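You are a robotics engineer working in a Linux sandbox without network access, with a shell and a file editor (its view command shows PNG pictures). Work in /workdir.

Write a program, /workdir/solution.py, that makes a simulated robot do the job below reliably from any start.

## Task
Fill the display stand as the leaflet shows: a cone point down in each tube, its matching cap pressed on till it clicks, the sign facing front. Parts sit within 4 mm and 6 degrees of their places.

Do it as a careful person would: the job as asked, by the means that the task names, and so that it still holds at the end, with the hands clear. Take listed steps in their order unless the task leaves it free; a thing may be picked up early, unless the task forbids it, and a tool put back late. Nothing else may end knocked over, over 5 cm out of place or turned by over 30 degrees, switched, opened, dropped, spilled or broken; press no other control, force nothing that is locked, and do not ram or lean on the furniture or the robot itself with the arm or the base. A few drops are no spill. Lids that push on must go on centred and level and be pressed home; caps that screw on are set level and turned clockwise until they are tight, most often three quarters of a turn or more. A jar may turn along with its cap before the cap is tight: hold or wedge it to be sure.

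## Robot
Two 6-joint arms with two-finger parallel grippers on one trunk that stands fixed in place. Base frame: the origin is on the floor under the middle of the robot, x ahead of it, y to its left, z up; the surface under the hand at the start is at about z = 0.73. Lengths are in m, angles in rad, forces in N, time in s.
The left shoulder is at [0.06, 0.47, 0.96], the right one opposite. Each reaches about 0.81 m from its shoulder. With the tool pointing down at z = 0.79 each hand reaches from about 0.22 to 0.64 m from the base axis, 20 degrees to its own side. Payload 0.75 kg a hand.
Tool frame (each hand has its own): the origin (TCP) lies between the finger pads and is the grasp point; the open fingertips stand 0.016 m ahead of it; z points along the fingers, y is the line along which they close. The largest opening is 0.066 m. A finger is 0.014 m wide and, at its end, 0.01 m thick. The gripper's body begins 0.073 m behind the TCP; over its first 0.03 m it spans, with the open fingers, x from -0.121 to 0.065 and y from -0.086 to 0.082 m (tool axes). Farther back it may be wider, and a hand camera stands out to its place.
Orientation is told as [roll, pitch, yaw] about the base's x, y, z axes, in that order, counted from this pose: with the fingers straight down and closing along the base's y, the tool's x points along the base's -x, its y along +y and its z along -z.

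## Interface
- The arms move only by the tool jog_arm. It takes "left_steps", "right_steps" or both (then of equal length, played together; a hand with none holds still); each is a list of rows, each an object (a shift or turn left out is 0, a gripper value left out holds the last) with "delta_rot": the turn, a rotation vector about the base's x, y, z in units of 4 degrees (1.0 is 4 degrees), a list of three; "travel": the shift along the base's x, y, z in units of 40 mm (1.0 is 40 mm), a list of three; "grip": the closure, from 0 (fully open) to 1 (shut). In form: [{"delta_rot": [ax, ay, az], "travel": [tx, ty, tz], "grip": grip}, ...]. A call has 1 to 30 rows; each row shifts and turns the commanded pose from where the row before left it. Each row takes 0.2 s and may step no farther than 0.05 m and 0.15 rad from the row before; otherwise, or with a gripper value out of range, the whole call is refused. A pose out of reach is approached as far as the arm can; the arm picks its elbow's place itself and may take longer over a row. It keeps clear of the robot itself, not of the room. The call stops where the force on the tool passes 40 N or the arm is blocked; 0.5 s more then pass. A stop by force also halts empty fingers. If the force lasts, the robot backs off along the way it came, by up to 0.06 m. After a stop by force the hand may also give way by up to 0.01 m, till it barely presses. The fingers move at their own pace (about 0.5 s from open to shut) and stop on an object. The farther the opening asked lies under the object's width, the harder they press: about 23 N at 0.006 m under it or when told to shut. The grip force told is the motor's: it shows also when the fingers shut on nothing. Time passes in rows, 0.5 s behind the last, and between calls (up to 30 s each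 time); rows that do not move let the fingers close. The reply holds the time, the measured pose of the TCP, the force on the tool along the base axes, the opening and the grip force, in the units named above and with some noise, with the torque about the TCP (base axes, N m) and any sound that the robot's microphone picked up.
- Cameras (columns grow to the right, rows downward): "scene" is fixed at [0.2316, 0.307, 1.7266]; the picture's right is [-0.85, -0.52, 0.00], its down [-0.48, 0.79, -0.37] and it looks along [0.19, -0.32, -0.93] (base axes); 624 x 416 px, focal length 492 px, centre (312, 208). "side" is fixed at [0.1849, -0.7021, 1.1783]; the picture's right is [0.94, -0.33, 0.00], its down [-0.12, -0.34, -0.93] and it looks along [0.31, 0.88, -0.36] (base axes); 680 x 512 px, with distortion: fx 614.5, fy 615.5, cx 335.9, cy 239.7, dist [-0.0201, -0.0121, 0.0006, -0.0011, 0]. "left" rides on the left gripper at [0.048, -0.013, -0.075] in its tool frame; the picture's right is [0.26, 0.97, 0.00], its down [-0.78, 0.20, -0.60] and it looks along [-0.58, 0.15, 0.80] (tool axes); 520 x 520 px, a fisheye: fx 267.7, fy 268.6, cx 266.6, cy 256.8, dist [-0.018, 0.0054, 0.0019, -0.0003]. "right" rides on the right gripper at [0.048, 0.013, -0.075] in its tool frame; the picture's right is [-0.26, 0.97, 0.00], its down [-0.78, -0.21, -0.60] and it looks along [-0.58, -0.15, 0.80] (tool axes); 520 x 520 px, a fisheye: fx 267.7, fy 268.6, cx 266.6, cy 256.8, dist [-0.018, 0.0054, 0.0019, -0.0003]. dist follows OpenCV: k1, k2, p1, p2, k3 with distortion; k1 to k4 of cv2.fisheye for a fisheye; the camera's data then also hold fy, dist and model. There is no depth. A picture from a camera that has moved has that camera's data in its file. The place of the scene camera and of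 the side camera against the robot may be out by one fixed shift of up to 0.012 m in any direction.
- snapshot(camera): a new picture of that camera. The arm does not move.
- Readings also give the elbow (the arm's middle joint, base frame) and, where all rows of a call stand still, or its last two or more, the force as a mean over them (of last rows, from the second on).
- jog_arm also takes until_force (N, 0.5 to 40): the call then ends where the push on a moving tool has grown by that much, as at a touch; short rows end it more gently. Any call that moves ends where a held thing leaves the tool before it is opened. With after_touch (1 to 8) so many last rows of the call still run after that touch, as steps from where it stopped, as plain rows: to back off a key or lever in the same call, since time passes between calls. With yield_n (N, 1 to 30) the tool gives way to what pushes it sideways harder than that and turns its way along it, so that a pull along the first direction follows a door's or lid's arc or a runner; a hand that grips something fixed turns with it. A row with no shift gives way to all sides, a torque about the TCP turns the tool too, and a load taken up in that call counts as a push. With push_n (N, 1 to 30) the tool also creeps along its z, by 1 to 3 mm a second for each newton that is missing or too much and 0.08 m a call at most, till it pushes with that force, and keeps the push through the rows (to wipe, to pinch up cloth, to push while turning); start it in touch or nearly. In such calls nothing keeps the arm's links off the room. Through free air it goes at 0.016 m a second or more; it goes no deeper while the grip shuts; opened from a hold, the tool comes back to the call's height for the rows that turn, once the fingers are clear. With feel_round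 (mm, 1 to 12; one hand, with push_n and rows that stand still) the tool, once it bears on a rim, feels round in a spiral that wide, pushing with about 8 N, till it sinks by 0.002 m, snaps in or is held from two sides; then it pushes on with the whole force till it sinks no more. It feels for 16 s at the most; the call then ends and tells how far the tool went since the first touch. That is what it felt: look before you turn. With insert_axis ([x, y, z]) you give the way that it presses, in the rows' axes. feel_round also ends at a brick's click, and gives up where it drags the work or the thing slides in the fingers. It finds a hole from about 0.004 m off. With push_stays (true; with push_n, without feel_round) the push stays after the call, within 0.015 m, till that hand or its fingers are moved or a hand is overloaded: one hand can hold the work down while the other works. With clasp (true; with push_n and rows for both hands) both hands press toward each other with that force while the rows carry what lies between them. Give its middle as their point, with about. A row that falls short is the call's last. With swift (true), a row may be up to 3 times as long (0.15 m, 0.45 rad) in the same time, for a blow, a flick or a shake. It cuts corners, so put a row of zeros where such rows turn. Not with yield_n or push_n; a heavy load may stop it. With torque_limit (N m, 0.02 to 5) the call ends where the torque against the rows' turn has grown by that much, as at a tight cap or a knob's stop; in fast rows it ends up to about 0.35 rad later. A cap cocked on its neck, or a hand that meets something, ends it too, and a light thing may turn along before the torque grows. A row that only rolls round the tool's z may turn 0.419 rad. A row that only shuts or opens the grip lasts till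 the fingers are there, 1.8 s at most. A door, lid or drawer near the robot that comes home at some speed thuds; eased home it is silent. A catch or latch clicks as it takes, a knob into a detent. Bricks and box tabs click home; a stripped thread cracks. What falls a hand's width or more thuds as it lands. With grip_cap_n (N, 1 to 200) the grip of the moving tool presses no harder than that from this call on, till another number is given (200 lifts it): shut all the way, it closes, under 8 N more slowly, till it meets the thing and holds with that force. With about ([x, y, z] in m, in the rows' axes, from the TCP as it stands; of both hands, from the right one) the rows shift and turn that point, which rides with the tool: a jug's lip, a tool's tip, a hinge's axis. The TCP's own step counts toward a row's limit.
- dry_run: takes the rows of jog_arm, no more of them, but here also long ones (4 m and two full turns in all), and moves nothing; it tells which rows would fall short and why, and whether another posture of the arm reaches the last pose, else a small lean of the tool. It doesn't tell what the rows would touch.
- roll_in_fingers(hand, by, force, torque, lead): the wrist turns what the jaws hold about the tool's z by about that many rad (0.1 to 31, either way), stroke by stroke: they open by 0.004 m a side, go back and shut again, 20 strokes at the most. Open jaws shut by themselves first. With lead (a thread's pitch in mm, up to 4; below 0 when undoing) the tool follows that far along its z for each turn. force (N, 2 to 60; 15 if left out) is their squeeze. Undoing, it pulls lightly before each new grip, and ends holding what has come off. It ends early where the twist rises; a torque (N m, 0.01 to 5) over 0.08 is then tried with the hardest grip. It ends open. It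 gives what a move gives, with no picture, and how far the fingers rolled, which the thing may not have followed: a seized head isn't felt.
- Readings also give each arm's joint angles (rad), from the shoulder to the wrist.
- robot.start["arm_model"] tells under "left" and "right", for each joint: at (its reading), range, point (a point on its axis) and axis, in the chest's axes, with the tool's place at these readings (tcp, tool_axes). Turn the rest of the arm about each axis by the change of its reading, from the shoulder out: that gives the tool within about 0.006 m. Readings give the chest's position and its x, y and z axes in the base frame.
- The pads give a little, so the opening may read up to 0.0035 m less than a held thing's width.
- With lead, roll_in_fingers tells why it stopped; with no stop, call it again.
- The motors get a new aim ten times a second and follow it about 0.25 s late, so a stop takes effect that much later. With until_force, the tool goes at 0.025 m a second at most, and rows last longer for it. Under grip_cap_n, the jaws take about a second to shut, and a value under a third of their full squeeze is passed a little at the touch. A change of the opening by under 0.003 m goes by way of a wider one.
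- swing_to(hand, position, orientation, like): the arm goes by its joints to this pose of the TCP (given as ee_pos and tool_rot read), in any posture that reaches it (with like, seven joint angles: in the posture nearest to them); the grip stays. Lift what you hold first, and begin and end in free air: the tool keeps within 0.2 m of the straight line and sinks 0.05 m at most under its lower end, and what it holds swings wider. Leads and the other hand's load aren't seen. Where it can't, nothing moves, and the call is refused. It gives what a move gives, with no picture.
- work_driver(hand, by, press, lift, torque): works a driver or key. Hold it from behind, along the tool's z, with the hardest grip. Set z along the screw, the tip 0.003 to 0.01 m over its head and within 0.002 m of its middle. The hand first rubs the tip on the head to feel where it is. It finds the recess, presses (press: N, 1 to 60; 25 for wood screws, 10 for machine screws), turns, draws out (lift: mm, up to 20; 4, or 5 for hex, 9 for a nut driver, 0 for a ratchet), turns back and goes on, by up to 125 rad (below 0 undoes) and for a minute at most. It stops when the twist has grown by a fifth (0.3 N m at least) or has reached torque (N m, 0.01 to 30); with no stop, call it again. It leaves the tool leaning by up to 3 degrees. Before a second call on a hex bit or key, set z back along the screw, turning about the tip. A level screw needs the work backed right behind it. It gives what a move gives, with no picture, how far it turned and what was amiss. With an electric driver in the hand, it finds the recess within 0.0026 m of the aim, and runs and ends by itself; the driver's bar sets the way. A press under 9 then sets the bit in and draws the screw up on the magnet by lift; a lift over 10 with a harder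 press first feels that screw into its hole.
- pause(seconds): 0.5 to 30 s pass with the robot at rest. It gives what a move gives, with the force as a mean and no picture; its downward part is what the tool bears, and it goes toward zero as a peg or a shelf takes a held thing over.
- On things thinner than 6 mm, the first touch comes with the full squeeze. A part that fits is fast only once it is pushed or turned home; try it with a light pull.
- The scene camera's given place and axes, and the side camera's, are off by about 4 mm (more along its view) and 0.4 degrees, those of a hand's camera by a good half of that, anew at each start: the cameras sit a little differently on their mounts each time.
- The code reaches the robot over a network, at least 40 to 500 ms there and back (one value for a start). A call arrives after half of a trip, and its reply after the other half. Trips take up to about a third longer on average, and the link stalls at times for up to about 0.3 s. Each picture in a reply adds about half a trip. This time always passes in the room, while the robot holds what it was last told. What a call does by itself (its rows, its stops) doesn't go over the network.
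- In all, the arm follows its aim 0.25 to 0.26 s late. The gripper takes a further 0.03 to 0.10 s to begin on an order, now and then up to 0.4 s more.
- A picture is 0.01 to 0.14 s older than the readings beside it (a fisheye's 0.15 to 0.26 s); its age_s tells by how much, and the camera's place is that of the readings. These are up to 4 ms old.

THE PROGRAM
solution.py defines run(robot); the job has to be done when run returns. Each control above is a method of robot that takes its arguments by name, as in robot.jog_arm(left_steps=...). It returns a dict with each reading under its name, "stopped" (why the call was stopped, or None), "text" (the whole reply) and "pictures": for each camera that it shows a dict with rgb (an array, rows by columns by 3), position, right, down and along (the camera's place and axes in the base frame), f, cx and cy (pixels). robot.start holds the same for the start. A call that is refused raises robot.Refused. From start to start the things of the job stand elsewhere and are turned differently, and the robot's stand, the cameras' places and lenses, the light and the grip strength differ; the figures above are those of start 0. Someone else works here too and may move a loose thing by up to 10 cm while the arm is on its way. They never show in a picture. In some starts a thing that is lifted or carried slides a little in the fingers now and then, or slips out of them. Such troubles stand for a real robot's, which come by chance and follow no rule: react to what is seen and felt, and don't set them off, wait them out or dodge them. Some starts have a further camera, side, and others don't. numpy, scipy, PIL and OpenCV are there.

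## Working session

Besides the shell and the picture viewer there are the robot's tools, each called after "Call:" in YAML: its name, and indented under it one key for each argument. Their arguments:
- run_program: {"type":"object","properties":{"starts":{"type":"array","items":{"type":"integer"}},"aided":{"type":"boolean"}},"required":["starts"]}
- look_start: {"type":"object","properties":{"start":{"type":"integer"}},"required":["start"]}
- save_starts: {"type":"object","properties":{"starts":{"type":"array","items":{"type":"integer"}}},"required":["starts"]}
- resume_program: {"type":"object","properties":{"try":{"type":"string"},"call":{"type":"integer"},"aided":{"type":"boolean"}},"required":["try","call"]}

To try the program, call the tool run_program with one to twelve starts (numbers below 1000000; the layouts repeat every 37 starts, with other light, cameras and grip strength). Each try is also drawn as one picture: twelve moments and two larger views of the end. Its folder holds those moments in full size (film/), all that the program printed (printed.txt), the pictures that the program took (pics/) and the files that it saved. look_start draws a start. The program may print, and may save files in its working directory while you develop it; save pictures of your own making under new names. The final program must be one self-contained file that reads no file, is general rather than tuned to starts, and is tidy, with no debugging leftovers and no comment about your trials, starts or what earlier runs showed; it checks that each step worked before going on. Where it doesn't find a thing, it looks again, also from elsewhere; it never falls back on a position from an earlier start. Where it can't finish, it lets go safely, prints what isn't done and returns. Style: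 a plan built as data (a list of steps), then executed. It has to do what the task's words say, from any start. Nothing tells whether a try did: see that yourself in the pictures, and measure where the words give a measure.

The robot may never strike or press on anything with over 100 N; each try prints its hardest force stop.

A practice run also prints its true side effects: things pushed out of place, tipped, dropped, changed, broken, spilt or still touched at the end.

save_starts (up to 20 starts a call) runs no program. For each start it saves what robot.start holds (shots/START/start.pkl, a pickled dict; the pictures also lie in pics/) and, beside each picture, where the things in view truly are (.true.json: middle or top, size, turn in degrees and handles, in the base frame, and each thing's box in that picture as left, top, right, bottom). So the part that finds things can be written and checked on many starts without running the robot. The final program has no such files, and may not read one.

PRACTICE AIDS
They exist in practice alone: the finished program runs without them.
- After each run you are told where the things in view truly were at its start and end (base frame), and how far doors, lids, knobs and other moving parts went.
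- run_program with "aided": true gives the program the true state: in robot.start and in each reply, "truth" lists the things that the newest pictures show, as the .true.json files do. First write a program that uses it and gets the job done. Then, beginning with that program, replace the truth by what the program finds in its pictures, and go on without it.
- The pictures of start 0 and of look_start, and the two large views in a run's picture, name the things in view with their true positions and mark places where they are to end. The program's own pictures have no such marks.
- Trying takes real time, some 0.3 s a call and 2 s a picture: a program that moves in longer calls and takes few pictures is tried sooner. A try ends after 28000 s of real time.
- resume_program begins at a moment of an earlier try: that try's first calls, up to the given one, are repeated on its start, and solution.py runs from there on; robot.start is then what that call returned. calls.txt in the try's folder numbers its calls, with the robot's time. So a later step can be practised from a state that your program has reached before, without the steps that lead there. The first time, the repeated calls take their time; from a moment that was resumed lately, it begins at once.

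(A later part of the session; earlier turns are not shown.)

```bash
cd /workdir; wc -l src/*.py; cat src/j_job.py
```

```text
   149 src/a_geom.py
    73 src/b_kin.py
   166 src/c_edges.py
   177 src/d_shapes.py
   339 src/e_world.py
   199 src/f_find.py
   189 src/g_arm.py
   324 src/h_plan.py
   210 src/i_cell.py
   434 src/j_job.py
    45 src/tracer.py
  2305 total
from i_cell import *  # DEV

# ---------------------------------------------------------- handling parts

HOLE_DEPTH, SLOT_DEPTH, SLOT_WIDTH, SIGN_THICKNESS = 0.0278, 0.01, 0.0042, 0.003
CONE_IN_TUBE, CAP_ON_TUBE = pose(None, 0.004 * UP), pose(None, 0.108 * UP)
SIGN_IN_STAND = pose(None, [0, -0.049, 0.006])
CONE_PLACES = [(20 * more, pose(None, (0.036 + more) * UP)) for more in (0, 0.012, 0.024, 0.036)]
SIGN_PLACES = [(cost, SIGN_IN_STAND @ pose(rot([lean, 0, 0]), 0.037 * UP) @ pose(None, -0.033 * UP))
               for cost, lean in ((0, 0.0), (0.2, 0.1), (0.5, 0.2), (1.0, 0.3), (2.0, 0.4), (4.0, 0.5))]


def lean_of(T):
    return rotvec(T[:3, :3])[0]


def targets(base, places):
    return [(cost, base.pose() @ place) for cost, place in places]


@dataclass
class Carry:
    """A held part and the place, in another body's axes, that it is on its way to."""
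    arm: Arm
    part: Body
    base: Body
    place: np.ndarray

    def aim(self, up=0.0, aside=0.0):
        """The tool pose that has the part this high over its place."""
        return shifted(self.base.pose() @ self.place @ inv(self.part.local_pose()), up * UP + aside)

    def slant(self):
        """How far the line of sight from the place to the camera goes aside for each length that it rises."""
        way = (self.aim() @ self.arm.hand.lens())[:3, 3] - (self.base.pose() @ self.place)[:3, 3]
        return way * [1, 1, 0] / max(way[2], np.linalg.norm(way[:2]) / 0.7)

    def probes(self, lead):
        """Where to try a part at a mouth. A load pushes the hand aside, so it begins on the side that leads it in."""
        give = self.arm.give(self.part.foot)
        if self.part.shape is SIGN:
            along, across = self.base.pose()[:3, :2].T
            give, across = (give @ across) * across, np.sign(give @ across) * across
            steps = [(0, 0), (0, -1), (1.8, 0), (-1.8, 0), (0, 1), (3.6, 0), (-3.6, 0)]
        else:
            along = unit(self.slant())
            across = np.cross(UP, along)
            steps = [(0, 0), (1.3, 0), (-1.3, 0), (2.6, 0), (0, 1.2), (0, -1.2), (-2.6, 0)]
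        return [-lead * give + 0.001 * (a * along + b * across) for a, b in steps]

    def offset(self):
        return self.part.foot - (self.base.pose() @ self.place)[:3, 3]

    def height(self):
        return self.offset()[2]


class Job(Cell):
    def __init__(self, robot):
        super().__init__(robot)
        self.placed = {}

    def fetch(self, shape, colour, base, places):
        """Get a loose part of this kind into a hand that can bring it to one of some (cost, place) pairs on a base."""
        loose = [p for p in self.parts if p.shape is shape and p.colour == colour and p not in self.placed.values()]
        self.seek([b for b in self.blocks if b is self.stand or any(part.parent is b for part in self.parts)])
        self.seek(loose, any)
        loose = [p for p in loose if isinstance(p.parent, Hand)] or [p for p in loose if p.known]
        cost, part, route = np.inf, None, None
        for plan in (plan_carry, plan_staging if shape is CAP else plan_relay):
            for candidate in loose if cost > 4 else ():
                found = plan(Room(self.world, (candidate,)), candidate, targets(base, places), cost)
                if found[0] < cost:
                    (cost, route), part = found, candidate
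        if part is None:
            for candidate in loose:
                if candidate.parent is None:
                    candidate.miss()
            raise Trouble(f"no {loose[0].name} can be brought to its place")
        trace("note", text=f"fetch {part.name} cost {cost:.2f} " + " > ".join(f"{h.side} tilt {np.degrees(np.arccos(-G[2, 2])):.0f} at {(apply(G, PINCH) * 1000).round()}" if h else f"table {G[:2, 3].round(2)}" for h, G in route))  # DEV
        for hand, G in route:
            if hand is None:
                self.set_down(part, [(0, G)])
            elif not isinstance(part.parent, Hand):
                self.take(self.arms[hand.side], part, G)
            elif part.parent is not hand:
                self.hand_over(self.arms[hand.side], part, G)
        return part

    def free_caps(self):
        """Move aside the caps that would be hard to get at once the tubes stand in the stand."""
        tubes = apply(self.stand.pose(), np.concatenate([seat + 1.05 * TUBE.skin for seat in STAND.seats]))
        rods = [part for part in self.parts if part.shape in (TUBE, CONE)]
        for cap in [part for part in self.parts if part.shape is CAP and part.known]:
            later = Room(self.world, [cap] + rods, more=tubes)
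            cost_later = taking_cost(later, CAP, cap.pose()) if cap.parent is None else np.inf
            if cost_later > 2.5:
                spots = [(taking_cost(later, CAP, spot), spot) for _, spot in Room(self.world).free_spots()[:12]]
                cost, route = plan_carry(Room(self.world, (cap,)), cap, spots)
                trace("note", text=f"free cap at {cap.foot.round(3)}: later {cost_later:.1f} now {cost:.1f}")  # DEV
                if cost < cost_later and cap.parent is None:
                    (hand, G), = route
                    self.take(self.arms[hand.side], cap, G)
                if cap.parent is not None:
                    self.set_down(cap, spots)

    def take(self, arm, part, G):
        """Pick a part up by the grasp G, after looking at it from above."""
        grip, rack = GRIPS[part.shape], part.parent
        self.travel(arm, Room(self.world).raised(part.pose() @ G, hand_solid(grip.to_take)), opening=grip.to_take)
        self.spot(arm, part)
        if arm.hand.pose()[2, 3] > (part.pose() @ G)[2, 3] + 0.06:
            arm.move(shifted(part.pose() @ G, 0.03 * UP))
            self.spot(arm, part)
        T = part.pose() @ G
        arm.move(shifted(T, 0.022 * UP), T, step=[FAST, SLOW])
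        arm.settle(T, 0.0015)
        self.shut_on(arm, part, G)
        if rack:
            self.world.loosen(rack.slot, NUDGED)
        T = arm.hand.pose()
        arm.move(shifted(T, 0.03 * UP), Room(self.world).raised(T, self.hulls(arm)), step=[SLOW, FAST])
        self.feel(part)

    def spot(self, arm, part):
        """Make sure of the place of a part that is to be taken."""
        view = self.observe(arm, part.parent)
        if self.check(view, part, 0.55) is False and part.parent is None:
            self.refind(view, part)

    def shut_on(self, arm, part, G):
        """Shut the jaws on a part: they centre it and set it square to them."""
        arm.jaws(0, GRIPS[part.shape].force)
        arm.has_touched = False
        if not -0.004 < arm.hand.opening - part.shape.width(G) < 0.002:
            arm.jaws(GRIPS[part.shape].to_take)
            raise Trouble(f"the jaws have missed the {part.name}")
        pinch = apply(inv(arm.hand.pose()) @ part.pose() @ G, PINCH)
        local = shifted(inv(G), (pinch - PINCH) * [1, 0, 1])
        hold(arm.hand, part, local if part.shape is SIGN else spun(local, np.arctan2(-G[0, 1], G[1, 1])), PINCHED)

    def feel(self, part):
        """The jaws' opening must still be the part's width."""
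        if part.parent.opening < max(part.shape.width(inv(part.local_pose())) - 0.005, 0.001):
            part.lose()
            raise Trouble(f"the {part.name} has slipped out of the hand")

    def watch(self, part, focus=None):
        """Feel and see how a held part lies in the fingers; returns the view."""
        self.feel(part)
        arm = self.arms[part.parent.side]
        view = self.observe(arm, focus)
        track(view, part, knocked=arm.has_touched)
        arm.has_touched = False
        return view

    def hand_over(self, taker, part, G):
        """Pass a held part to the other hand, in the air between the arms."""
        giver, grip = self.other(taker), GRIPS[part.shape]
        self.watch(part)
        _, T, G = plan_meeting(part.shape, giver.hand, inv(part.local_pose()), taker.hand, G, margin=0.0)
        if G is None:
            raise Trouble("the hands can't meet")
        self.travel(giver, T @ inv(part.local_pose()))
        self.watch(part)
        self.cross(taker, approach(taker.hand, part.pose() @ G)[0], opening=FULL_OPENING)
        leaver = taker
        try:
            for stage in (1, 2):
                if not track(taker.look(), part):
                    raise Trouble(f"the {part.name} is not seen in the other hand")
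                taker.move(approach(taker.hand, part.pose() @ G)[stage], step=SLOW, opening=grip.to_take)
            self.shut_on(taker, part, G)
            leaver = giver
        finally:
            leaver.jaws(grip.to_take)
            leaver.move(backed(leaver.hand.pose(), 0.07), step=2 * SLOW)
        self.park(giver)

    def set_down(self, part, spots):
        """Set a held part down on the best of some (cost, pose) spots of the table."""
        arm, room = self.arms[part.parent.side], Room(self.world)
        _, index, spin = plan_placing(room, arm.hand, part.shape, inv(part.local_pose()), spots, margin=0.0)
        if index is None:
            raise Trouble(f"there is no room to set the {part.name} down")
        place = spun(spots[index][1], spin)
        self.travel(arm, room.raised(place @ inv(part.local_pose()), self.hulls(arm)))
        self.watch(part)
        T = place @ inv(part.local_pose())
        arm.move(shifted(T, 0.012 * UP), shifted(T, -0.002 * UP), step=[FAST, CREEP], touching=True)
        arm.jaws(GRIPS[part.shape].to_let_go)
        part.put(None, place, [0.003, 0.003, 0, 0, 0, 0])
        arm.move(shifted(arm.hand.pose(), 0.035 * UP), step=SLOW)

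    def bring(self, part, base, places):
        """Carry a held part over the best of some (cost, place) pairs on a base, as it now lies in the fingers."""
        arm = self.arms[part.parent.side]
        for _ in range(3):
            room, local = Room(self.world), part.local_pose()
            _, index, spin = plan_placing(room, arm.hand, part.shape, inv(local), targets(base, places), margin=0.0)
            if index is None:
                break
            carry = Carry(arm, part, base, spun(places[index][1], spin))
            self.travel(arm, room.raised(carry.aim(), self.hulls(arm)))
            self.line_up(carry)
            if extent(gap(inv(local), inv(part.local_pose())) * [1, 1, 1, 0.2, 0.2, 0.2]) < 0.004:
                return carry
        raise Trouble(f"the {part.name} has slid in the fingers")

    def line_up(self, carry):
        """Measure the held part and what it goes into."""
        view = self.watch(carry.part, self.stand)
        if carry.base is not self.stand:
            self.check(view, carry.base, 0.6)

    def enter(self, carry, mouth, inside, lead=0.0, slant=0.0):
        """Lower a part past a mouth, which lies this high over its place; try beside it where it catches on the rim."""
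        for aside in carry.probes(lead):
            def over(height):
                return carry.aim(mouth + height, aside + height * slant)
            carry.arm.move(over(0.012))
            self.line_up(carry)
            carry.arm.move(over(0.004), over(max(inside - mouth, -0.01) / 3), carry.aim(inside), step=CREEP, touching=True)
            trace("note", text=f"{carry.part.name} entered {(carry.offset() * 1000).round(1)} mouth {mouth * 1000:.1f} inside {inside * 1000:.1f} aside {(aside * 1000).round(1)} slant {np.round(slant, 2)}")  # DEV
            self.feel(carry.part)
            if carry.height() < max((mouth + inside) / 2, 0.003):
                return
        raise Trouble(f"the {carry.part.name} catches on the rim")

    def sink(self, carry, mouth):
        """Lower a rod, by sight along the line of sight, into a hole whose mouth lies this high over its place."""
        self.enter(carry, mouth, mouth - 0.015, lead=0.0015 * (carry.part.shape is TUBE), slant=carry.slant())
        if carry.part.shape is CONE:
            self.line_up(carry)
            trace("note", text=f"seen {(carry.offset() * 1000).round(1)}")  # DEV
            if np.linalg.norm(carry.offset()[:2]) > TUBE.r_top or carry.height() > mouth - 0.005:
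                raise Trouble(f"the {carry.part.name} has missed its tube")
        carry.arm.move(carry.aim(), step=1.5 * SLOW, touching=True)
        trace("note", text=f"down {(carry.offset() * 1000).round(1)}")  # DEV
        if carry.height() > 0.01:
            raise Trouble(f"the {carry.part.name} sticks on its way down")

    def let_go(self, carry, seat, place):
        """Open the jaws, draw back and note the part in its place."""
        arm, part = carry.arm, carry.part
        arm.jaws(GRIPS[part.shape].to_let_go)
        rest(part, carry.base, place)
        self.placed[part.shape, seat] = part
        self.world.loosen(self.stand.slot, NUDGED)
        arm.move(shifted(arm.hand.pose(), 0.035 * UP), step=SLOW)

    def set_tube(self, seat):
        places = [(0, pose(None, STAND.seats[seat]))]
        carry = self.bring(self.fetch(TUBE, None, self.stand, places), self.stand, places)
        self.sink(carry, HOLE_DEPTH)
        self.let_go(carry, seat, places[0][1])

    def set_cone(self, seat):
        tube = self.placed[TUBE, seat]
        carry = self.bring(self.fetch(CONE, self.colours[seat], tube, CONE_PLACES), tube, CONE_PLACES)
        self.sink(carry, TUBE.height - carry.place[2, 3])
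        self.let_go(carry, seat, CONE_IN_TUBE)

    def set_cap(self, seat):
        tube, places = self.placed[TUBE, seat], [(0, CAP_ON_TUBE)]
        carry = self.bring(self.fetch(CAP, self.colours[seat], tube, places), tube, places)
        arm, force = carry.arm, 0
        arm.sounds = ""
        self.enter(carry, TUBE.height - CAP_ON_TUBE[2, 3], 0.002, lead=0.001)
        while not arm.clicked and force < 25 and carry.height() > -0.006:
            arm.press(carry.aim(), tube.top, force + np.array([1.5, 3.5, 5]))
            force += 5
            trace("note", text=f"press {force}: {(gap(carry.aim(), arm.hand.pose()) * 1000).round(1)} {arm.sounds}")  # DEV
        arm.press(arm.hand.pose(), tube.top, [force / 2, 0, -2])
        if not arm.clicked:
            raise Trouble("the cap has not clicked")
        self.let_go(carry, seat, CAP_ON_TUBE)

    def set_sign(self, seat):
        """The hand leans forward, away from the tubes: the sign's foot goes into the slot aslant, and is then set upright."""
        upright = self.bring(self.fetch(SIGN, None, self.stand, SIGN_PLACES), self.stand, SIGN_PLACES)
        arm, lean = upright.arm, lean_of(upright.place)
        wedged = SLOT_DEPTH - 0.0015 - (SLOT_WIDTH - SIGN_THICKNESS * np.cos(lean)) / np.tan(max(lean, 0.15))
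        aslant = SIGN_IN_STAND @ pose(rot([lean, 0, 0]), [0, 0.001 * lean, wedged])
        self.enter(Carry(arm, self.sign, self.stand, aslant), SLOT_DEPTH - wedged, 0.0, lead=0.002)
        T = upright.aim()
        rest(self.sign, self.stand, SIGN_IN_STAND)
        self.placed[SIGN, seat] = self.sign
        self.erect_sign(arm, T, lean)

    def erect_sign(self, arm, T, lean):
        """Cage the sign's top edge between the fingertips, bring it over the slot by the tool pose T, and let go."""
        arm.jaws(SIGN_THICKNESS + 0.002 + 0.011 * np.tan(lean))
        arm.move(T, step=CREEP / 2)
        arm.jaws(GRIPS[SIGN].to_let_go)
        self.world.loosen(self.stand.slot, NUDGED)
        arm.move(shifted(arm.hand.pose(), 0.03 * UP), step=CREEP)

    def straighten_sign(self, error):
        """Come down astride a sign that lies askew in its slot, and set it right."""
        room = Room(self.world, (self.sign,))
        ends = plan_ends(room, SIGN, targets(self.stand, SIGN_PLACES))
        if not ends:
            raise Trouble("no hand can reach the sign")
        _, hand, G, index = ends[0]
        arm, place = self.arms[hand.side], SIGN_PLACES[index][1]

        def tool(*shift):
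            return self.stand.pose() @ shifted(place @ G, np.add(shift, 0.002 * UP))

        astride = -0.03 * error[3]
        self.travel(arm, room.raised(tool(0, astride, 0), self.hulls(arm)), opening=GRIPS[SIGN].to_let_go + 0.003)
        self.observe(arm, self.stand)
        arm.move(tool(0, astride, 0.025))
        self.observe(arm, self.stand)
        arm.move(tool(0, astride, 0), step=CREEP, touching=True)
        if abs(error[4]) > 0.06:
            arm.jaws(0, force=3)
            arm.move(tool((0.002 + abs(error[0])) * np.sign(error[4]), 0, 0), step=CREEP / 2, touching=True)
        self.erect_sign(arm, tool(0, 0, 0), lean_of(place))

    def measure_sign(self):
        """How far the sign lies from its place, or None: it may lean in the slot, or rest on one of its ends."""
        for view in self.close_views(self.sign, self.stand, tilt=0.1):
            fits = []
            for lean, slope in itertools.product((0, 0.15, -0.15), (0, 0.11, -0.11)):
                local = SIGN_IN_STAND @ pose(rot([lean, slope, 0]), [-0.02 * slope, 0.004 * lean, 0.045 * abs(slope)])
                self.sign.put(self.stand, local, [0.001 + 0.02 * abs(slope), 0.0004, 0.0005, 0.04, 0.01, 0.005])
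                sighting = self.world.sight(view, self.sign)
                fits.append((sighting.score - 0.5 * sighting.surprise ** 2 - 30 * abs(slope), local, sighting))
            _, self.sign.local, sighting = max(fits, key=first)
            trace("sight", name="sign in slot", sighting=sighting, slot=self.sign.slot)  # DEV
            if len(sighting.hits) >= 60 and sighting.share > 0.6:
                self.world.accept(sighting)
                return gap(SIGN_IN_STAND, self.sign.local_pose())
        return None

    def sign_stands(self):
        for _ in range(4):
            error = self.measure_sign()
            trace("note", text=f"sign error {None if error is None else (error * 1000).round(1)}")  # DEV
            if error is None or np.abs(error[3:5]).max() < 0.06:
                return error is not None
            self.straighten_sign(error)
        raise Trouble("the sign won't stand upright")

    def is_seen(self, part):
        """Whether a part shows in its place on the stand, from where the nearer hand is or else from other sides."""
        here = self.observe(self.arms_near(part)[0], self.stand)
        return any(self.check(view, part, 0.55) or (part.shape is CONE and cone_colour(view, part) == part.colour)
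                   for view in itertools.chain([here], self.close_views(part, self.stand, tilt=0.5)))

    def install(self, shape, seat):
        """Bring a part of this kind to a seat of the stand, and see that it is there."""
        if (shape, seat) not in self.placed:
            {TUBE: self.set_tube, CONE: self.set_cone, CAP: self.set_cap, SIGN: self.set_sign}[shape](seat)
        self.seek([self.stand])
        part = self.placed[shape, seat]
        if not (self.sign_stands() if shape is SIGN else self.is_seen(part)):
            self.placed.pop((shape, seat)).lose()
            raise Trouble(f"the {part.name} is not in its place")

    def seat_order(self, side):
        """The lower tier before the upper, each from the far end, so that the hand passes over the least."""
        far = np.linalg.norm(apply(self.stand.pose(), STAND.seats) - SHOULDER[side], axis=1)
        return sorted(range(len(far)), key=lambda seat: (STAND.seats[seat, 2], -far[seat]))

    def recover(self):
        for arm in self.arms.values():
            with contextlib.suppress(Trouble):
                self.rise(arm)

    def empty_hands(self):
        for part in self.parts:
            if isinstance(part.parent, Hand):
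                self.set_down(part, Room(self.world).free_spots())


# ---------------------------------------------------------------- the plan

ATTEMPTS = 5


@dataclass
class Step:
    label: str
    action: object
    args: tuple = ()


def opening_steps(job):
    return [Step("find the things and read the leaflet", job.survey)] + [
        Step(f"learn the {side} arm's errors", job.calibrate, (side,)) for side in ("right", "left")]


def filling_steps(job):
    colours = job.colours
    return ([Step("clear the caps from round the stand", job.free_caps)]
            + [Step(f"stand a tube in hole {k + 1}", job.install, (TUBE, k)) for k in job.seat_order("left")]
            + [Step("tell the cones' colours", job.sort_cones)]
            + [Step(f"put a {colours[k]} cone in tube {k + 1}", job.install, (CONE, k)) for k in job.seat_order("right")]
            + [Step(f"press a {colours[k]} cap on tube {k + 1}", job.install, (CAP, k)) for k in job.seat_order("left")]
            + [Step("tell the sign's front", job.read_sign), Step("stand the sign in its slot", job.install, (SIGN, 0))])


def closing_steps(job):
    return [Step("set down what is still held", job.empty_hands), Step("take the hands clear", job.park_both)]


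def attempt(job, step):
    """Try a step till it has worked; False where it never does."""
    trace("note", text="== " + step.label)  # DEV
    for _ in range(ATTEMPTS):
        try:
            step.action(*step.args)
            return True
        except (Trouble, np.linalg.LinAlgError) as trouble:
            print(f"{step.label}: {trouble}")
            trace("note", text=f"TROUBLE {trouble}")  # DEV
            job.recover()
    return False


def execute(job, steps):
    """Take steps in their order, up to one that can't be done; returns those that are left."""
    return list(itertools.dropwhile(lambda step: attempt(job, step), steps))


def run(robot):
    job = Job(robot)
    left = execute(job, opening_steps(job))
    left = left + [Step("fill the stand", None)] if left else execute(job, filling_steps(job))
    left += [step for step in closing_steps(job) if not attempt(job, step)]
    print("not done: " + "; ".join(step.label for step in left) if left else "done")
```

```bash
cd /workdir; cat src/i_cell.py src/h_plan.py
```

```text
from h_plan import *  # DEV

# ------------------------------------------------- getting about and looking

PARK = {side: pose(TOOL_DOWN, [0.25, -0.47 * SIDE[side], 1.03]) for side in SIDE}
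LOOKOUTS = [(0.42, 0.15), (0.45, -0.15), (0.3, 0.3), (0.26, 0.1), (0.58, 0.25), (0.3, -0.25), (0.6, -0.1), (0.3, -0.05)]
NUDGED = np.array([0.0007, 0.0007, 0, 0, 0, 0.008])
SHOVED = np.array([0.005, 0.005, 0, 0, 0, 0.05])


def rest(part, base, place):
    """Note a part in a seat, with the play that it has there."""
    if part.shape is CONE and base.shape is TUBE:
        part.put(base, place, [0.001, 0.001, 0.0005, 0.03, 0.03, 0], pivot=CONE.height * UP)
    else:
        lean = 0.004 if part.shape is TUBE else 0.012
        part.put(base, place, [0.0004, 0.0004, 0.0005, lean, lean, 0])


class Cell:
    """The robot and the things on its table."""

    def __init__(self, robot):
        self.robot = robot
        self.world = world = World()
        self.arms = {side: Arm(robot, world, side) for side in SIDE}
        self.cameras = {name: world.allot([0.008] * 3 + [0.005] * 3)
                        for name in ("scene", "side") if name in robot.start["pictures"]}
        self.stand, self.leaflet = Body(world, "stand", STAND), Body(world, "leaflet", LEAFLET)
        self.cone_rack, self.tube_rack = Body(world, "cone rack", CONE_RACK), Body(world, "tube rack", TUBE_RACK)
        self.holder = Body(world, "sign holder", SIGN_HOLDER)
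        self.blocks = [self.stand, self.cone_rack, self.tube_rack, self.holder]
        self.parts = [Body(world, colour + " cap", CAP, colour) for colour in COLOURS * 2]
        for rack, name, shape in ((self.tube_rack, "tube", TUBE), (self.cone_rack, "cone", CONE), (self.holder, "sign", SIGN)):
            for seat in rack.shape.seats:
                self.parts.append(Body(world, name, shape))
                rest(self.parts[-1], rack, pose(None, seat))
        self.sign, self.colours = self.parts[-1], None

    def other(self, arm):
        return next(other for other in self.arms.values() if other is not arm)

    def held(self, arm):
        return next((part for part in self.parts if part.parent is arm.hand), None)

    def hulls(self, arm):
        part = self.held(arm)
        return loaded(part.shape, part.local_pose()) if part else hand_solid(round(arm.hand.opening, 3))

    def rise(self, arm):
        T = arm.hand.pose()
        high = Room(self.world).raised(T, self.hulls(arm))
        if high[2, 3] > T[2, 3] + 0.003:
            arm.move(high)

    def cross(self, arm, goal, opening=None):
        """Rise, and cross over everything to a tool pose."""
        other = self.other(arm)
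        self.rise(arm)
        room = Room(self.world, more=wire(other.hand.pose(), self.hulls(other)))
        arm.follow(plan_route(room, arm, goal, self.hulls(arm)), opening=opening)

    def park(self, arm):
        if extent(gap(PARK[arm.side], arm.hand.pose())) > 0.06:
            self.cross(arm, PARK[arm.side])

    def park_both(self):
        for arm in sorted(self.arms.values(), key=lambda arm: SIDE[arm.side] * arm.hand.pose()[1, 3]):
            self.park(arm)

    def travel(self, arm, goal, opening=None):
        """Cross to a tool pose once the other arm has made way."""
        self.park(self.other(arm))
        self.cross(arm, goal, opening)

    def check(self, view, body, least, samples=20):
        """Narrow a body's place by a view. False where it isn't there, None where too little of it is in view."""
        sighting = self.world.sight(view, body)
        trace("sight", name=body.name, sighting=sighting, slot=body.slot)  # DEV
        if len(sighting.hits) < samples:
            return None
        if sighting.contour_share < least or sighting.surprise > 5:
            return False
        self.world.accept(sighting)
        return True

    def observe(self, arm, focus=None):
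        """Take a picture with a hand's camera and correct it by the blocks nearby; the focus has to be in its place."""
        view = arm.look()
        eye = view.camera()[:3, 3]
        for block in sorted(self.blocks, key=lambda b: b is not focus):
            if not block.known or (block is not focus and np.linalg.norm(block.foot - eye) > 0.3):
                continue
            if self.check(view, block, 0.62, samples=40) is False and block is focus:
                self.world.loosen(block.slot, SHOVED)
                self.world.loosen(arm.hand.stray, 4 * arm.hand.stray_doubt)
                if not self.check(view, block, 0.7):
                    self.refind(view, block)
        return view

    def refind(self, view, body):
        """Seek a body near the place that it has gone from."""
        area = around(body.foot, 0.13)
        body.miss()
        find(view, body, area)
        raise Trouble(f"the {body.name} is not where it was")

    def view_of(self, arm, point, far, turn=0.0, tilt=0.0, focus=None, subject=None):
        """A picture of a point from about this far; None where the arm can't get one."""
        T = plan_view(Room(self.world), arm.hand, point, far, turn, tilt, subject)
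        if T is None:
            return None
        self.travel(arm, T, opening=None if self.held(arm) else FULL_OPENING)
        return self.observe(arm, focus)

    def arms_near(self, part):
        return sorted(self.arms.values(), key=lambda arm: np.linalg.norm(arm.hand.pose()[:3, 3] - part.top))

    def close_views(self, part, focus, tilt):
        """Pictures of a part from several sides, by the hand that is nearer to it first."""
        for arm, turn in itertools.product(self.arms_near(part), (0.0, 0.7, -0.7)):
            view = self.view_of(arm, part.top, 0.1, turn, tilt, focus, subject=part)
            if view:
                yield view

    def nearer_arm(self, point):
        return self.arms["left" if point[1] > 0 else "right"]

    def views(self):
        """Pictures of the table: from the fixed cameras with the arms parked, then from the hands' lookouts."""
        self.park_both()
        for name, slot in self.cameras.items():
            view = View(self.world, Picture(self.robot.snapshot(camera=name)["pictures"][name]), slot)
            trace("room", view=view)  # DEV
            for block in self.blocks:
                if block.known:
                    self.check(view, block, 0.7)
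            yield view
        for spot in LOOKOUTS:
            view = self.view_of(self.nearer_arm(spot), np.r_[spot, TABLE], 0.28)
            if view:
                yield view

    def seek(self, bodies, enough=all):
        """Look about till all (or any) of these bodies are known."""
        views = self.views()
        while not enough(body.known for body in bodies):
            view = next(views, None)
            if view is None:
                raise Trouble("not found: " + ", ".join(body.name for body in bodies if not body.known))
            for body in bodies:
                if not body.known:
                    find(view, body)

    def survey(self):
        """Find everything on the table and read the leaflet's plan of the stand."""
        needed = self.blocks[:3] + [self.leaflet, self.holder]
        for view in self.views():
            for body in needed + [part for part in self.parts if part.shape is CAP]:
                if not body.known:
                    find(view, body)
            if self.leaflet.known and not self.colours:
                spots = LEAFLET.dots[:, None] + 0.003 * ALL_WAYS
                colours = [colour_at(view, apply(self.leaflet.pose(), P)) for P in spots]
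                self.colours = colours if all(colours.count(colour) == 2 for colour in COLOURS) else None
            if self.colours and all(body.known for body in needed):
                return
        raise Trouble("not found: " + (", ".join(body.name for body in needed if not body.known) or "the leaflet's plan"))

    def calibrate(self, side):
        """Learn how far an arm's readings are out, from views of the stand."""
        arm, seen = self.arms[side], 0
        for far, turn, tilt in ((0.2, 0, 0.1), (0.15, 0.5, 0.3), (0.13, -0.4, 0.5), (0.2, 0.3, 0.0), (0.16, -0.2, 0.2)):
            view = self.view_of(arm, self.stand.top, far, turn, tilt, focus=self.stand)
            if view and seen == 0:
                self.world.accept(self.world.sight_fingers(view))
            seen += view is not None
            if seen == 3:
                return
        raise Trouble(f"the {side} hand can't get a view of the stand")

    def sort_cones(self):
        """Tell the colours of the cones in their rack."""
        cones, rack = [part for part in self.parts if part.shape is CONE], self.cone_rack
        for turn, tilt in ((0, 0.3), (0.6, 0.4), (-0.6, 0.4)):
            view = self.view_of(self.nearer_arm(rack.foot), rack.top + 0.04 * UP, 0.15, turn, tilt, focus=rack)
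            for cone in cones if view else ():
                cone.colour = cone_colour(view, cone) or cone.colour
            if all(sum(cone.colour == colour for cone in cones) == 2 for colour in COLOURS):
                return
        raise Trouble("the cones' colours can't be told")

    def read_sign(self):
        """Turn the sign's own axes so that its printed face is the front (-y)."""
        sign, prints = self.sign, {}
        arm = self.nearer_arm(sign.foot)
        toward = sign.foot - SHOULDER[arm.side]
        turn = wrap(2 * (yaw_of(sign.pose()) + np.pi / 2 - np.arctan2(toward[1], toward[0]))) / 2
        for more, tilt in ((0, 0.6), (-np.pi * np.sign(turn), 0.0)):
            view = self.view_of(arm, sign.top, 0.1, turn + more, tilt, focus=self.holder)
            if view and self.check(view, sign, 0.55):
                side = np.sign(apply(inv(sign.pose()), view.camera()[:3, 3])[1])
                prints[side] = print_share(view, sign, side)
                trace("note", text=f"print {side} {prints[side]:.3f}")  # DEV
                if prints[side] > 0.05:
                    break
        if not prints:
            raise Trouble("the sign's faces can't be seen")
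        if prints.get(1, 0.02) > prints.get(-1, 0.02):
            rest(sign, sign.parent, spun(sign.local_pose(), np.pi))
from g_arm import *  # DEV

# ---------------------------------------------------------------- planning

PLATFORM_EDGE, PLATFORM_TOP = 0.18, 0.857
SAFE_LOW = np.array([-2.0, -1.7, -1.05, -2.7, 0.2, -2.98])
SAFE_HIGH = np.array([2.0, 1.17, 1.48, 2.7, 2.16, 2.98])
SPARE = np.array([0.0, 0.06, 0.16, 0.1, 0.08, 0.12])
ALL_WAYS = unit([way for way in itertools.product((-1, 0, 1), repeat=3) if any(way)])
SPINS = np.radians(np.arange(-180, 180, 12))
TILTS = np.radians(np.arange(-60, 85, 5))
MEETING_POINT = np.array([0.38, 0.0, 1.02])


@dataclass(frozen=True)
class Grip:
    """How a kind of part is held: the pinch's depth under its top, the jaws' force and their openings."""
    depth: float
    force: float
    to_take: float
    to_let_go: float


GRIPS = {TUBE: Grip(0.014, 20, 0.033, 0.033), CONE: Grip(0.010, 6, 0.028, 0.028),
         CAP: Grip(0.002, 200, 0.038, 0.038), SIGN: Grip(0.006, 200, 0.02, 0.012)}


def grasp(shape, spin, tilt, aside=0.0, lower=0.0):
    """A tool pose, in a part's axes, that pinches it."""
    R = tool_axes(spin, tilt)
    return pose(R, np.array([aside, 0, shape.height - GRIPS[shape].depth - lower]) - R @ PINCH)


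def tilt_cost(tilt):
    """The camera sees a held part's foot best when the fingers tilt a little away from it."""
    return 1.5 * (tilt - 0.25) ** 2 + (1.0 if tilt < -0.01 else 0.0)


@lru_cache
def grasps(shape, spare=False):
    """(cost, grasp) pairs for a kind of part, the best first; spare ones only serve to hand it over."""
    if shape is SIGN:
        ways = [(tilt_cost(tilt) / 3, grasp(SIGN, spin, tilt, aside))
                for tilt in TILTS[6:-2] for spin in (0, np.pi) for aside in (-0.038, 0, 0.038)]
    else:
        ways = [(tilt_cost(tilt) + (shape is CAP) * 3 * tilt ** 2, grasp(shape, 0, tilt)) for tilt in TILTS]
    if spare and shape is SIGN:
        ways += [(1.0, grasp(SIGN, spin, np.pi, aside, lower=0.03)) for spin in (0, np.pi) for aside in (-0.038, 0.038)]
    if spare and shape in (TUBE, CONE):
        ways += [(1.0, grasp(shape, 0, tilt, lower=0.05)) for tilt in np.radians(np.arange(50, 140, 10))]
    return sorted(ways, key=first)


def spun(T, spin):
    return T @ flat_pose(0, 0, spin, 0)


def spins(shape, T):
    """The turns about its own axis that leave a part at T the same, with the jaws closing level."""
    return (0.0,) if shape is SIGN else SPINS if T[2, 2] > 0.9 else (0.0, np.pi)


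def backed(T, distance):
    return T @ pose(None, -distance * UP)


class Hull:
    """A convex piece, grown by a padding."""

    def __init__(self, corners, padding=0.0):
        hull = ConvexHull(corners)
        self.corners, self.padding = corners[hull.vertices], padding
        self.normals = np.r_[np.unique(hull.equations[:, :3].round(2), axis=0), ALL_WAYS]
        self.reach = (self.corners @ self.normals.T).max(0) + padding
        self.wire = np.concatenate([np.linspace(corners[a], corners[b], 6) for a, b, _ in hull.simplices])

    def distance(self, P):
        near = P[np.all((P > self.corners.min(0) - 0.04) & (P < self.corners.max(0) + 0.04), 1)]
        return (near @ self.normals.T - self.reach).max(1).min(initial=0.04)


@lru_cache
def hand_solid(opening):
    """The hand's hulls; those away from the fingertips are less well known."""
    return [Hull(corners, padding) for corners, padding in zip(hand_hulls(opening), [0, 0, 0.002, 0.002] + [0.004] * 5)]


def loaded(shape, local):
    """The hulls of a hand with a part in it."""
    return hand_solid(round(shape.width(inv(local)), 3)) + [Hull(apply(local, shape.skin))]


def wire(T, hulls):
    return apply(T, np.concatenate([hull.wire for hull in hulls]))


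def lowest(T, hulls):
    return min(apply(T, hull.corners)[:, 2].min() - hull.padding for hull in hulls)


class Room:
    """The things that an arm has to keep clear of."""

    def __init__(self, world, but=(), more=np.zeros((0, 3))):
        bodies = [b for b in world.bodies if not isinstance(b.parent, Hand)]
        self.hands = list(world.hands.values())
        self.points = np.concatenate([more] + [apply(b.pose(), b.shape.skin) for b in bodies if b not in but])
        self.ceiling = max([TABLE + 0.125] + [b.top[2] for b in bodies if b.shape is not LEAFLET]) + 0.014

    def raised(self, T, hulls):
        """A tool pose lifted till the hulls can pass over everything, and drawn away from the robot's platform."""
        return shifted(T, np.maximum([PLATFORM_EDGE + 0.03 - T[0, 3], 0, self.ceiling - lowest(T, hulls)], 0))

    def free_spots(self):
        """(cost, pose) pairs for places on the table that are clear of everything, those between the arms first."""
        spots = lattice((0.24, -0.4), (0.6, 0.4), TABLE, 0.04)
        spots = spots[cKDTree(self.points[:, :2]).query(spots[:, :2])[0] > 0.05]
        return sorted(((5 * np.hypot(x - 0.3, 2 * y), pose(None, (x, y, z))) for x, y, z in spots), key=first)

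    def clearance(self, side, q, T, hulls):
        _, places, read = chain(side, q)
        P = apply(inv(T), self.points)
        P = P[np.linalg.norm(P - [0, 0, -0.07], axis=1) < 0.24]
        edges, forearm = wire(read, hulls), np.linspace(places[2], places[4], 8)
        return min(min(hull.distance(P) for hull in hulls), lowest(T, hulls) - TABLE + 0.004,
                   np.maximum(edges[:, 0] - PLATFORM_EDGE, edges[:, 2] - PLATFORM_TOP).min(),
                   np.linalg.norm(self.points[::7, None] - forearm, axis=-1).min(initial=1.0) - 0.045)

    def squeeze_cost(self, hand, T, hulls, least):
        room = self.clearance(hand.side, rough_joints(hand, T), T, hulls)
        return np.inf if room < least else 3 * max(1 - (room - least) / 0.008, 0) ** 2

    def cheapest(self, hand, poses, hulls, load, limit, margin=1.0):
        """The cost and index of the best of some tool poses, from which the hand must also be able to rise with a load."""
        costs = [posture_cost(hand, T, margin) for T in poses]
        best = limit, None
        for k in np.argsort(costs):
            if costs[k] >= best[0]:
                break
            cost = max(costs[k], posture_cost(hand, self.raised(poses[k], load), margin))
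            if cost < best[0]:
                cost += self.squeeze_cost(hand, poses[k], hulls, least=0.003 * margin)
            if cost < best[0]:
                best = cost, k
        return best if best[1] is not None else (np.inf, None)


def rough_joints(hand, T):
    if np.linalg.norm(T[:3, 3] - HAND_LENGTH * T[:3, 2] - SHOULDER[hand.side]) > 0.6:
        return None
    q = inverse(hand.side, T)
    return None if q is None else q - hand.world.x[hand.offsets]


def posture_cost(hand, T, margin=1.0):
    """Low where the wrist is untwisted and well bent and the elbow is not stretched; plans keep a margin to spare."""
    q = rough_joints(hand, T)
    if q is None or np.any(q < SAFE_LOW + margin * SPARE) or np.any(q > SAFE_HIGH - margin * SPARE):
        return np.inf
    return 0.2 * q[3] ** 2 + 0.1 * q[5] ** 2 + 6 * max(0.65 - q[4], 0) ** 2 + 5 * max(-0.55 - q[2], 0) ** 2


def plan_taking(room, hand, shape, T, G, limit=np.inf):
    """The cost of taking a part that has the pose T by a grasp, and that grasp in its best spin about the part."""
    options = [flat_pose(0, 0, spin, 0) @ G for spin in spins(shape, T)]
    cost, k = room.cheapest(hand, [T @ G for G in options], hand_solid(GRIPS[shape].to_take), loaded(shape, inv(G)), limit)
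    return cost, None if k is None else options[k]


def taking_cost(room, shape, T):
    best = np.inf
    for (cost, G), hand in itertools.product(grasps(shape), room.hands):
        best = min(best, cost + plan_taking(room, hand, shape, T, G, best - cost)[0]) if cost < best else best
    return best


def plan_placing(room, hand, shape, G, targets, limit=np.inf, margin=1.0):
    """The cost of the best (cost, pose) target for a part held by a grasp, with its index and the part's spin in it."""
    best = np.inf, None, None
    for index, (extra, target) in enumerate(targets):
        options = spins(shape, target)
        cost, k = room.cheapest(hand, [spun(target, spin) @ G for spin in options], hand_solid(GRIPS[shape].to_let_go),
                                loaded(shape, inv(G)), min(limit, best[0]) - extra, margin)
        if k is not None:
            best = cost + extra, index, options[k]
    return best


def plan_ends(room, shape, targets, limit=np.inf):
    """Each (cost, hand, grasp, target's index) by which a part can be held at a target, the best first."""
    ends = [(cost, hand, G, plan_placing(room, hand, shape, G, targets, limit - cost))
            for (cost, G), hand in itertools.product(grasps(shape), room.hands)]
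    return sorted(((cost + more, hand, G, index) for cost, hand, G, (more, index, _) in ends if index is not None), key=first)


def plan_move(room, shape, T, targets, limit=np.inf):
    """The cost of the best way for one hand to bring a part from the pose T to a target, and that way: [(hand, grasp)]."""
    best = np.inf, None
    for (cost, G), hand in itertools.product(grasps(shape), room.hands):
        if cost >= limit:
            break
        taking, G = plan_taking(room, hand, shape, T, G, limit - cost)
        if G is not None:
            cost += taking + plan_placing(room, hand, shape, G, targets, limit - cost - taking)[0]
            if cost < limit:
                limit, best = cost, (cost, [(hand, G)])
    return best


def plan_carry(room, part, targets, limit=np.inf):
    """Like plan_move, for a part where it is, which may be in a hand."""
    if not isinstance(part.parent, Hand):
        return plan_move(room, part.shape, part.pose(), targets, limit)
    G = inv(part.local_pose())
    return plan_placing(room, part.parent, part.shape, G, targets, limit, margin=0.0)[0], [(part.parent, G)]


def plan_staging(room, part, targets, limit=np.inf):
    """Like plan_carry, with a stop on the table for a new grasp: (None, the part's pose there)."""
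    best = np.inf, None
    for _, spot in room.free_spots()[:12]:
        cost, there = plan_carry(room, part, [(2.0, spot)], limit)
        more, onward = plan_move(room, part.shape, spot, targets, limit - cost) if cost < limit else (np.inf, None)
        if cost + more < limit:
            limit, best = cost + more - 0.5, (cost + more, there + [(None, spot)] + onward)
    return best


def approach(hand, T):
    """The poses by which a hand comes to T in a hand-over; the first gives its camera a view from aside."""
    return [T @ pose(None, [0, SIDE[hand.side] * aside, -back]) for aside, back in ((0.05, 0.07), (0, 0.035), (0, 0))]


def hands_apart(shape, A, taker, B, margin):
    """Whether two hands keep clear of each other while one comes to a part by the grasp B and the other leaves A."""
    if np.linalg.norm(apply(A, PINCH) - apply(B, PINCH)) < 0.03 or A[:3, 2] @ B[:3, 2] > 0.65 - 0.05 * margin:
        return False
    hulls = hand_solid(GRIPS[shape].to_take)
    for giving, taking in [(A, T) for T in approach(taker, B)[::-1]] + [(backed(A, back), B) for back in (0.035, 0.07)]:
        edges = wire(inv(giving) @ taking, hulls)
        if any(hull.distance(edges) < 0.005 + 0.004 * margin for hull in hulls):
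            return False
    return True


def plan_meeting(shape, giver, A, taker, B, margin=1.0):
    """The cost of a hand-over in the air between the arms, the part's pose in it and the taker's grasp."""
    best = np.inf, None, None
    for spin in (0.0,) if shape is SIGN else np.arange(4) * np.pi / 2:
        G = flat_pose(0, 0, spin, 0) @ B
        if not hands_apart(shape, A, taker, G, margin):
            continue
        across = unit(A[:3, 2] - G[:3, 2]) * SIDE[giver.side]
        aside = unit(np.cross(across, [0.3, 0.5, 0.8]))
        axes, middle = np.array([aside, across, np.cross(aside, across)]), (apply(A, PINCH) + apply(G, PINCH)) / 2
        for turn in SPINS:
            R = rot([0, turn, 0]) @ axes
            T = pose(R, MEETING_POINT - R @ middle)
            cost = posture_cost(giver, T @ A, margin)
            if cost < best[0]:
                cost += posture_cost(taker, T @ G, margin) + 0.5 * (2 + T[2, :3] @ (A[:3, 2] + G[:3, 2]))
            if cost < best[0] and (posture_cost(giver, backed(T @ A, 0.07), margin)
                                   + posture_cost(taker, approach(taker, T @ G)[0], margin) < np.inf):
                best = cost, T, G
    return best


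def plan_relay(room, part, targets, limit=np.inf):
    """Like plan_carry, by up to three hand-overs."""
    shape = part.shape
    options = [(cost, hand, G) for cost, G in grasps(shape, True) for hand in room.hands]
    ends = [end[:3] for end in plan_ends(room, shape, targets, limit)]
    if isinstance(part.parent, Hand):
        routes = [(0.0, [(part.parent, inv(part.local_pose()))])]
    else:
        taken = [(cost, hand, *plan_taking(room, hand, shape, part.pose(), G)) for cost, hand, G in options]
        routes = [(cost + more, [(hand, G)]) for cost, hand, more, G in taken if G is not None]

    def handed_on(routes, takers):
        longer, routes = [], sorted(routes, key=first)
        for cost, hand, G in takers:
            for so_far, route in routes:
                more, _, B = plan_meeting(shape, *route[-1], hand, G) if route[-1][0] is not hand else (np.inf, None, None)
                if B is not None:
                    longer.append((so_far + cost + more + 1, route + [(hand, B)]))
                    break
        return longer

    best = np.inf, None
    for handed in range(3):
        if not routes or not ends or (handed and best[0] < min(routes, key=first)[0] + ends[0][0] + 4):
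            break
        routes = handed_on(routes, options) if handed else routes
        best = min([best] + handed_on(routes, ends), key=first)
    return best


def plan_view(room, hand, point, far, turn=0.0, tilt=0.0, subject=None):
    """A tool pose above everything, about this far from a point, from which the camera has it in view; or None."""
    toward, hulls = point - SHOULDER[hand.side], hand_solid(FULL_OPENING)
    best = np.inf, None
    for more, off in itertools.product(np.radians(np.arange(0, 70, 7)), (0, -0.35, 0.35, -0.7, 0.7)):
        R = tool_axes(np.arctan2(toward[1], toward[0]) + turn + off, tilt + more)
        T = room.raised(pose(R, point - R @ [0, 0, far]), hulls)
        cost = more + 2 * abs(off) + posture_cost(hand, T)
        if cost < best[0] and subject:
            cost += 6 * hand.world.hidden((T @ hand.lens())[:3, 3], apply(subject.pose(), subject.shape.skin), subject).mean()
        if cost < best[0]:
            cost += room.squeeze_cost(hand, T, hulls, least=0.015)
        if cost < best[0]:
            best = cost, T
    return best[1]


def plan_route(room, arm, goal, hulls):
    """A joint path to a true tool pose that keeps the hulls over everything, or as high as they are at its ends."""
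    hand = arm.hand
    floor = min(room.ceiling, lowest(hand.pose(), hulls), lowest(goal, hulls)) - 0.004
    for arch in (0.0, 0.04, 0.08, 0.14, 0.22, 0.32, 0.45):
        path = arm.arched_path(goal, arch)
        poses = [hand.pose(q=q) for q in path]
        if all(lowest(T, hulls) > floor and room.clearance(hand.side, q, T, hulls) > 0.004 for q, T in zip(path, poses)):
            return path
    raise Trouble("there is no clear way")
```

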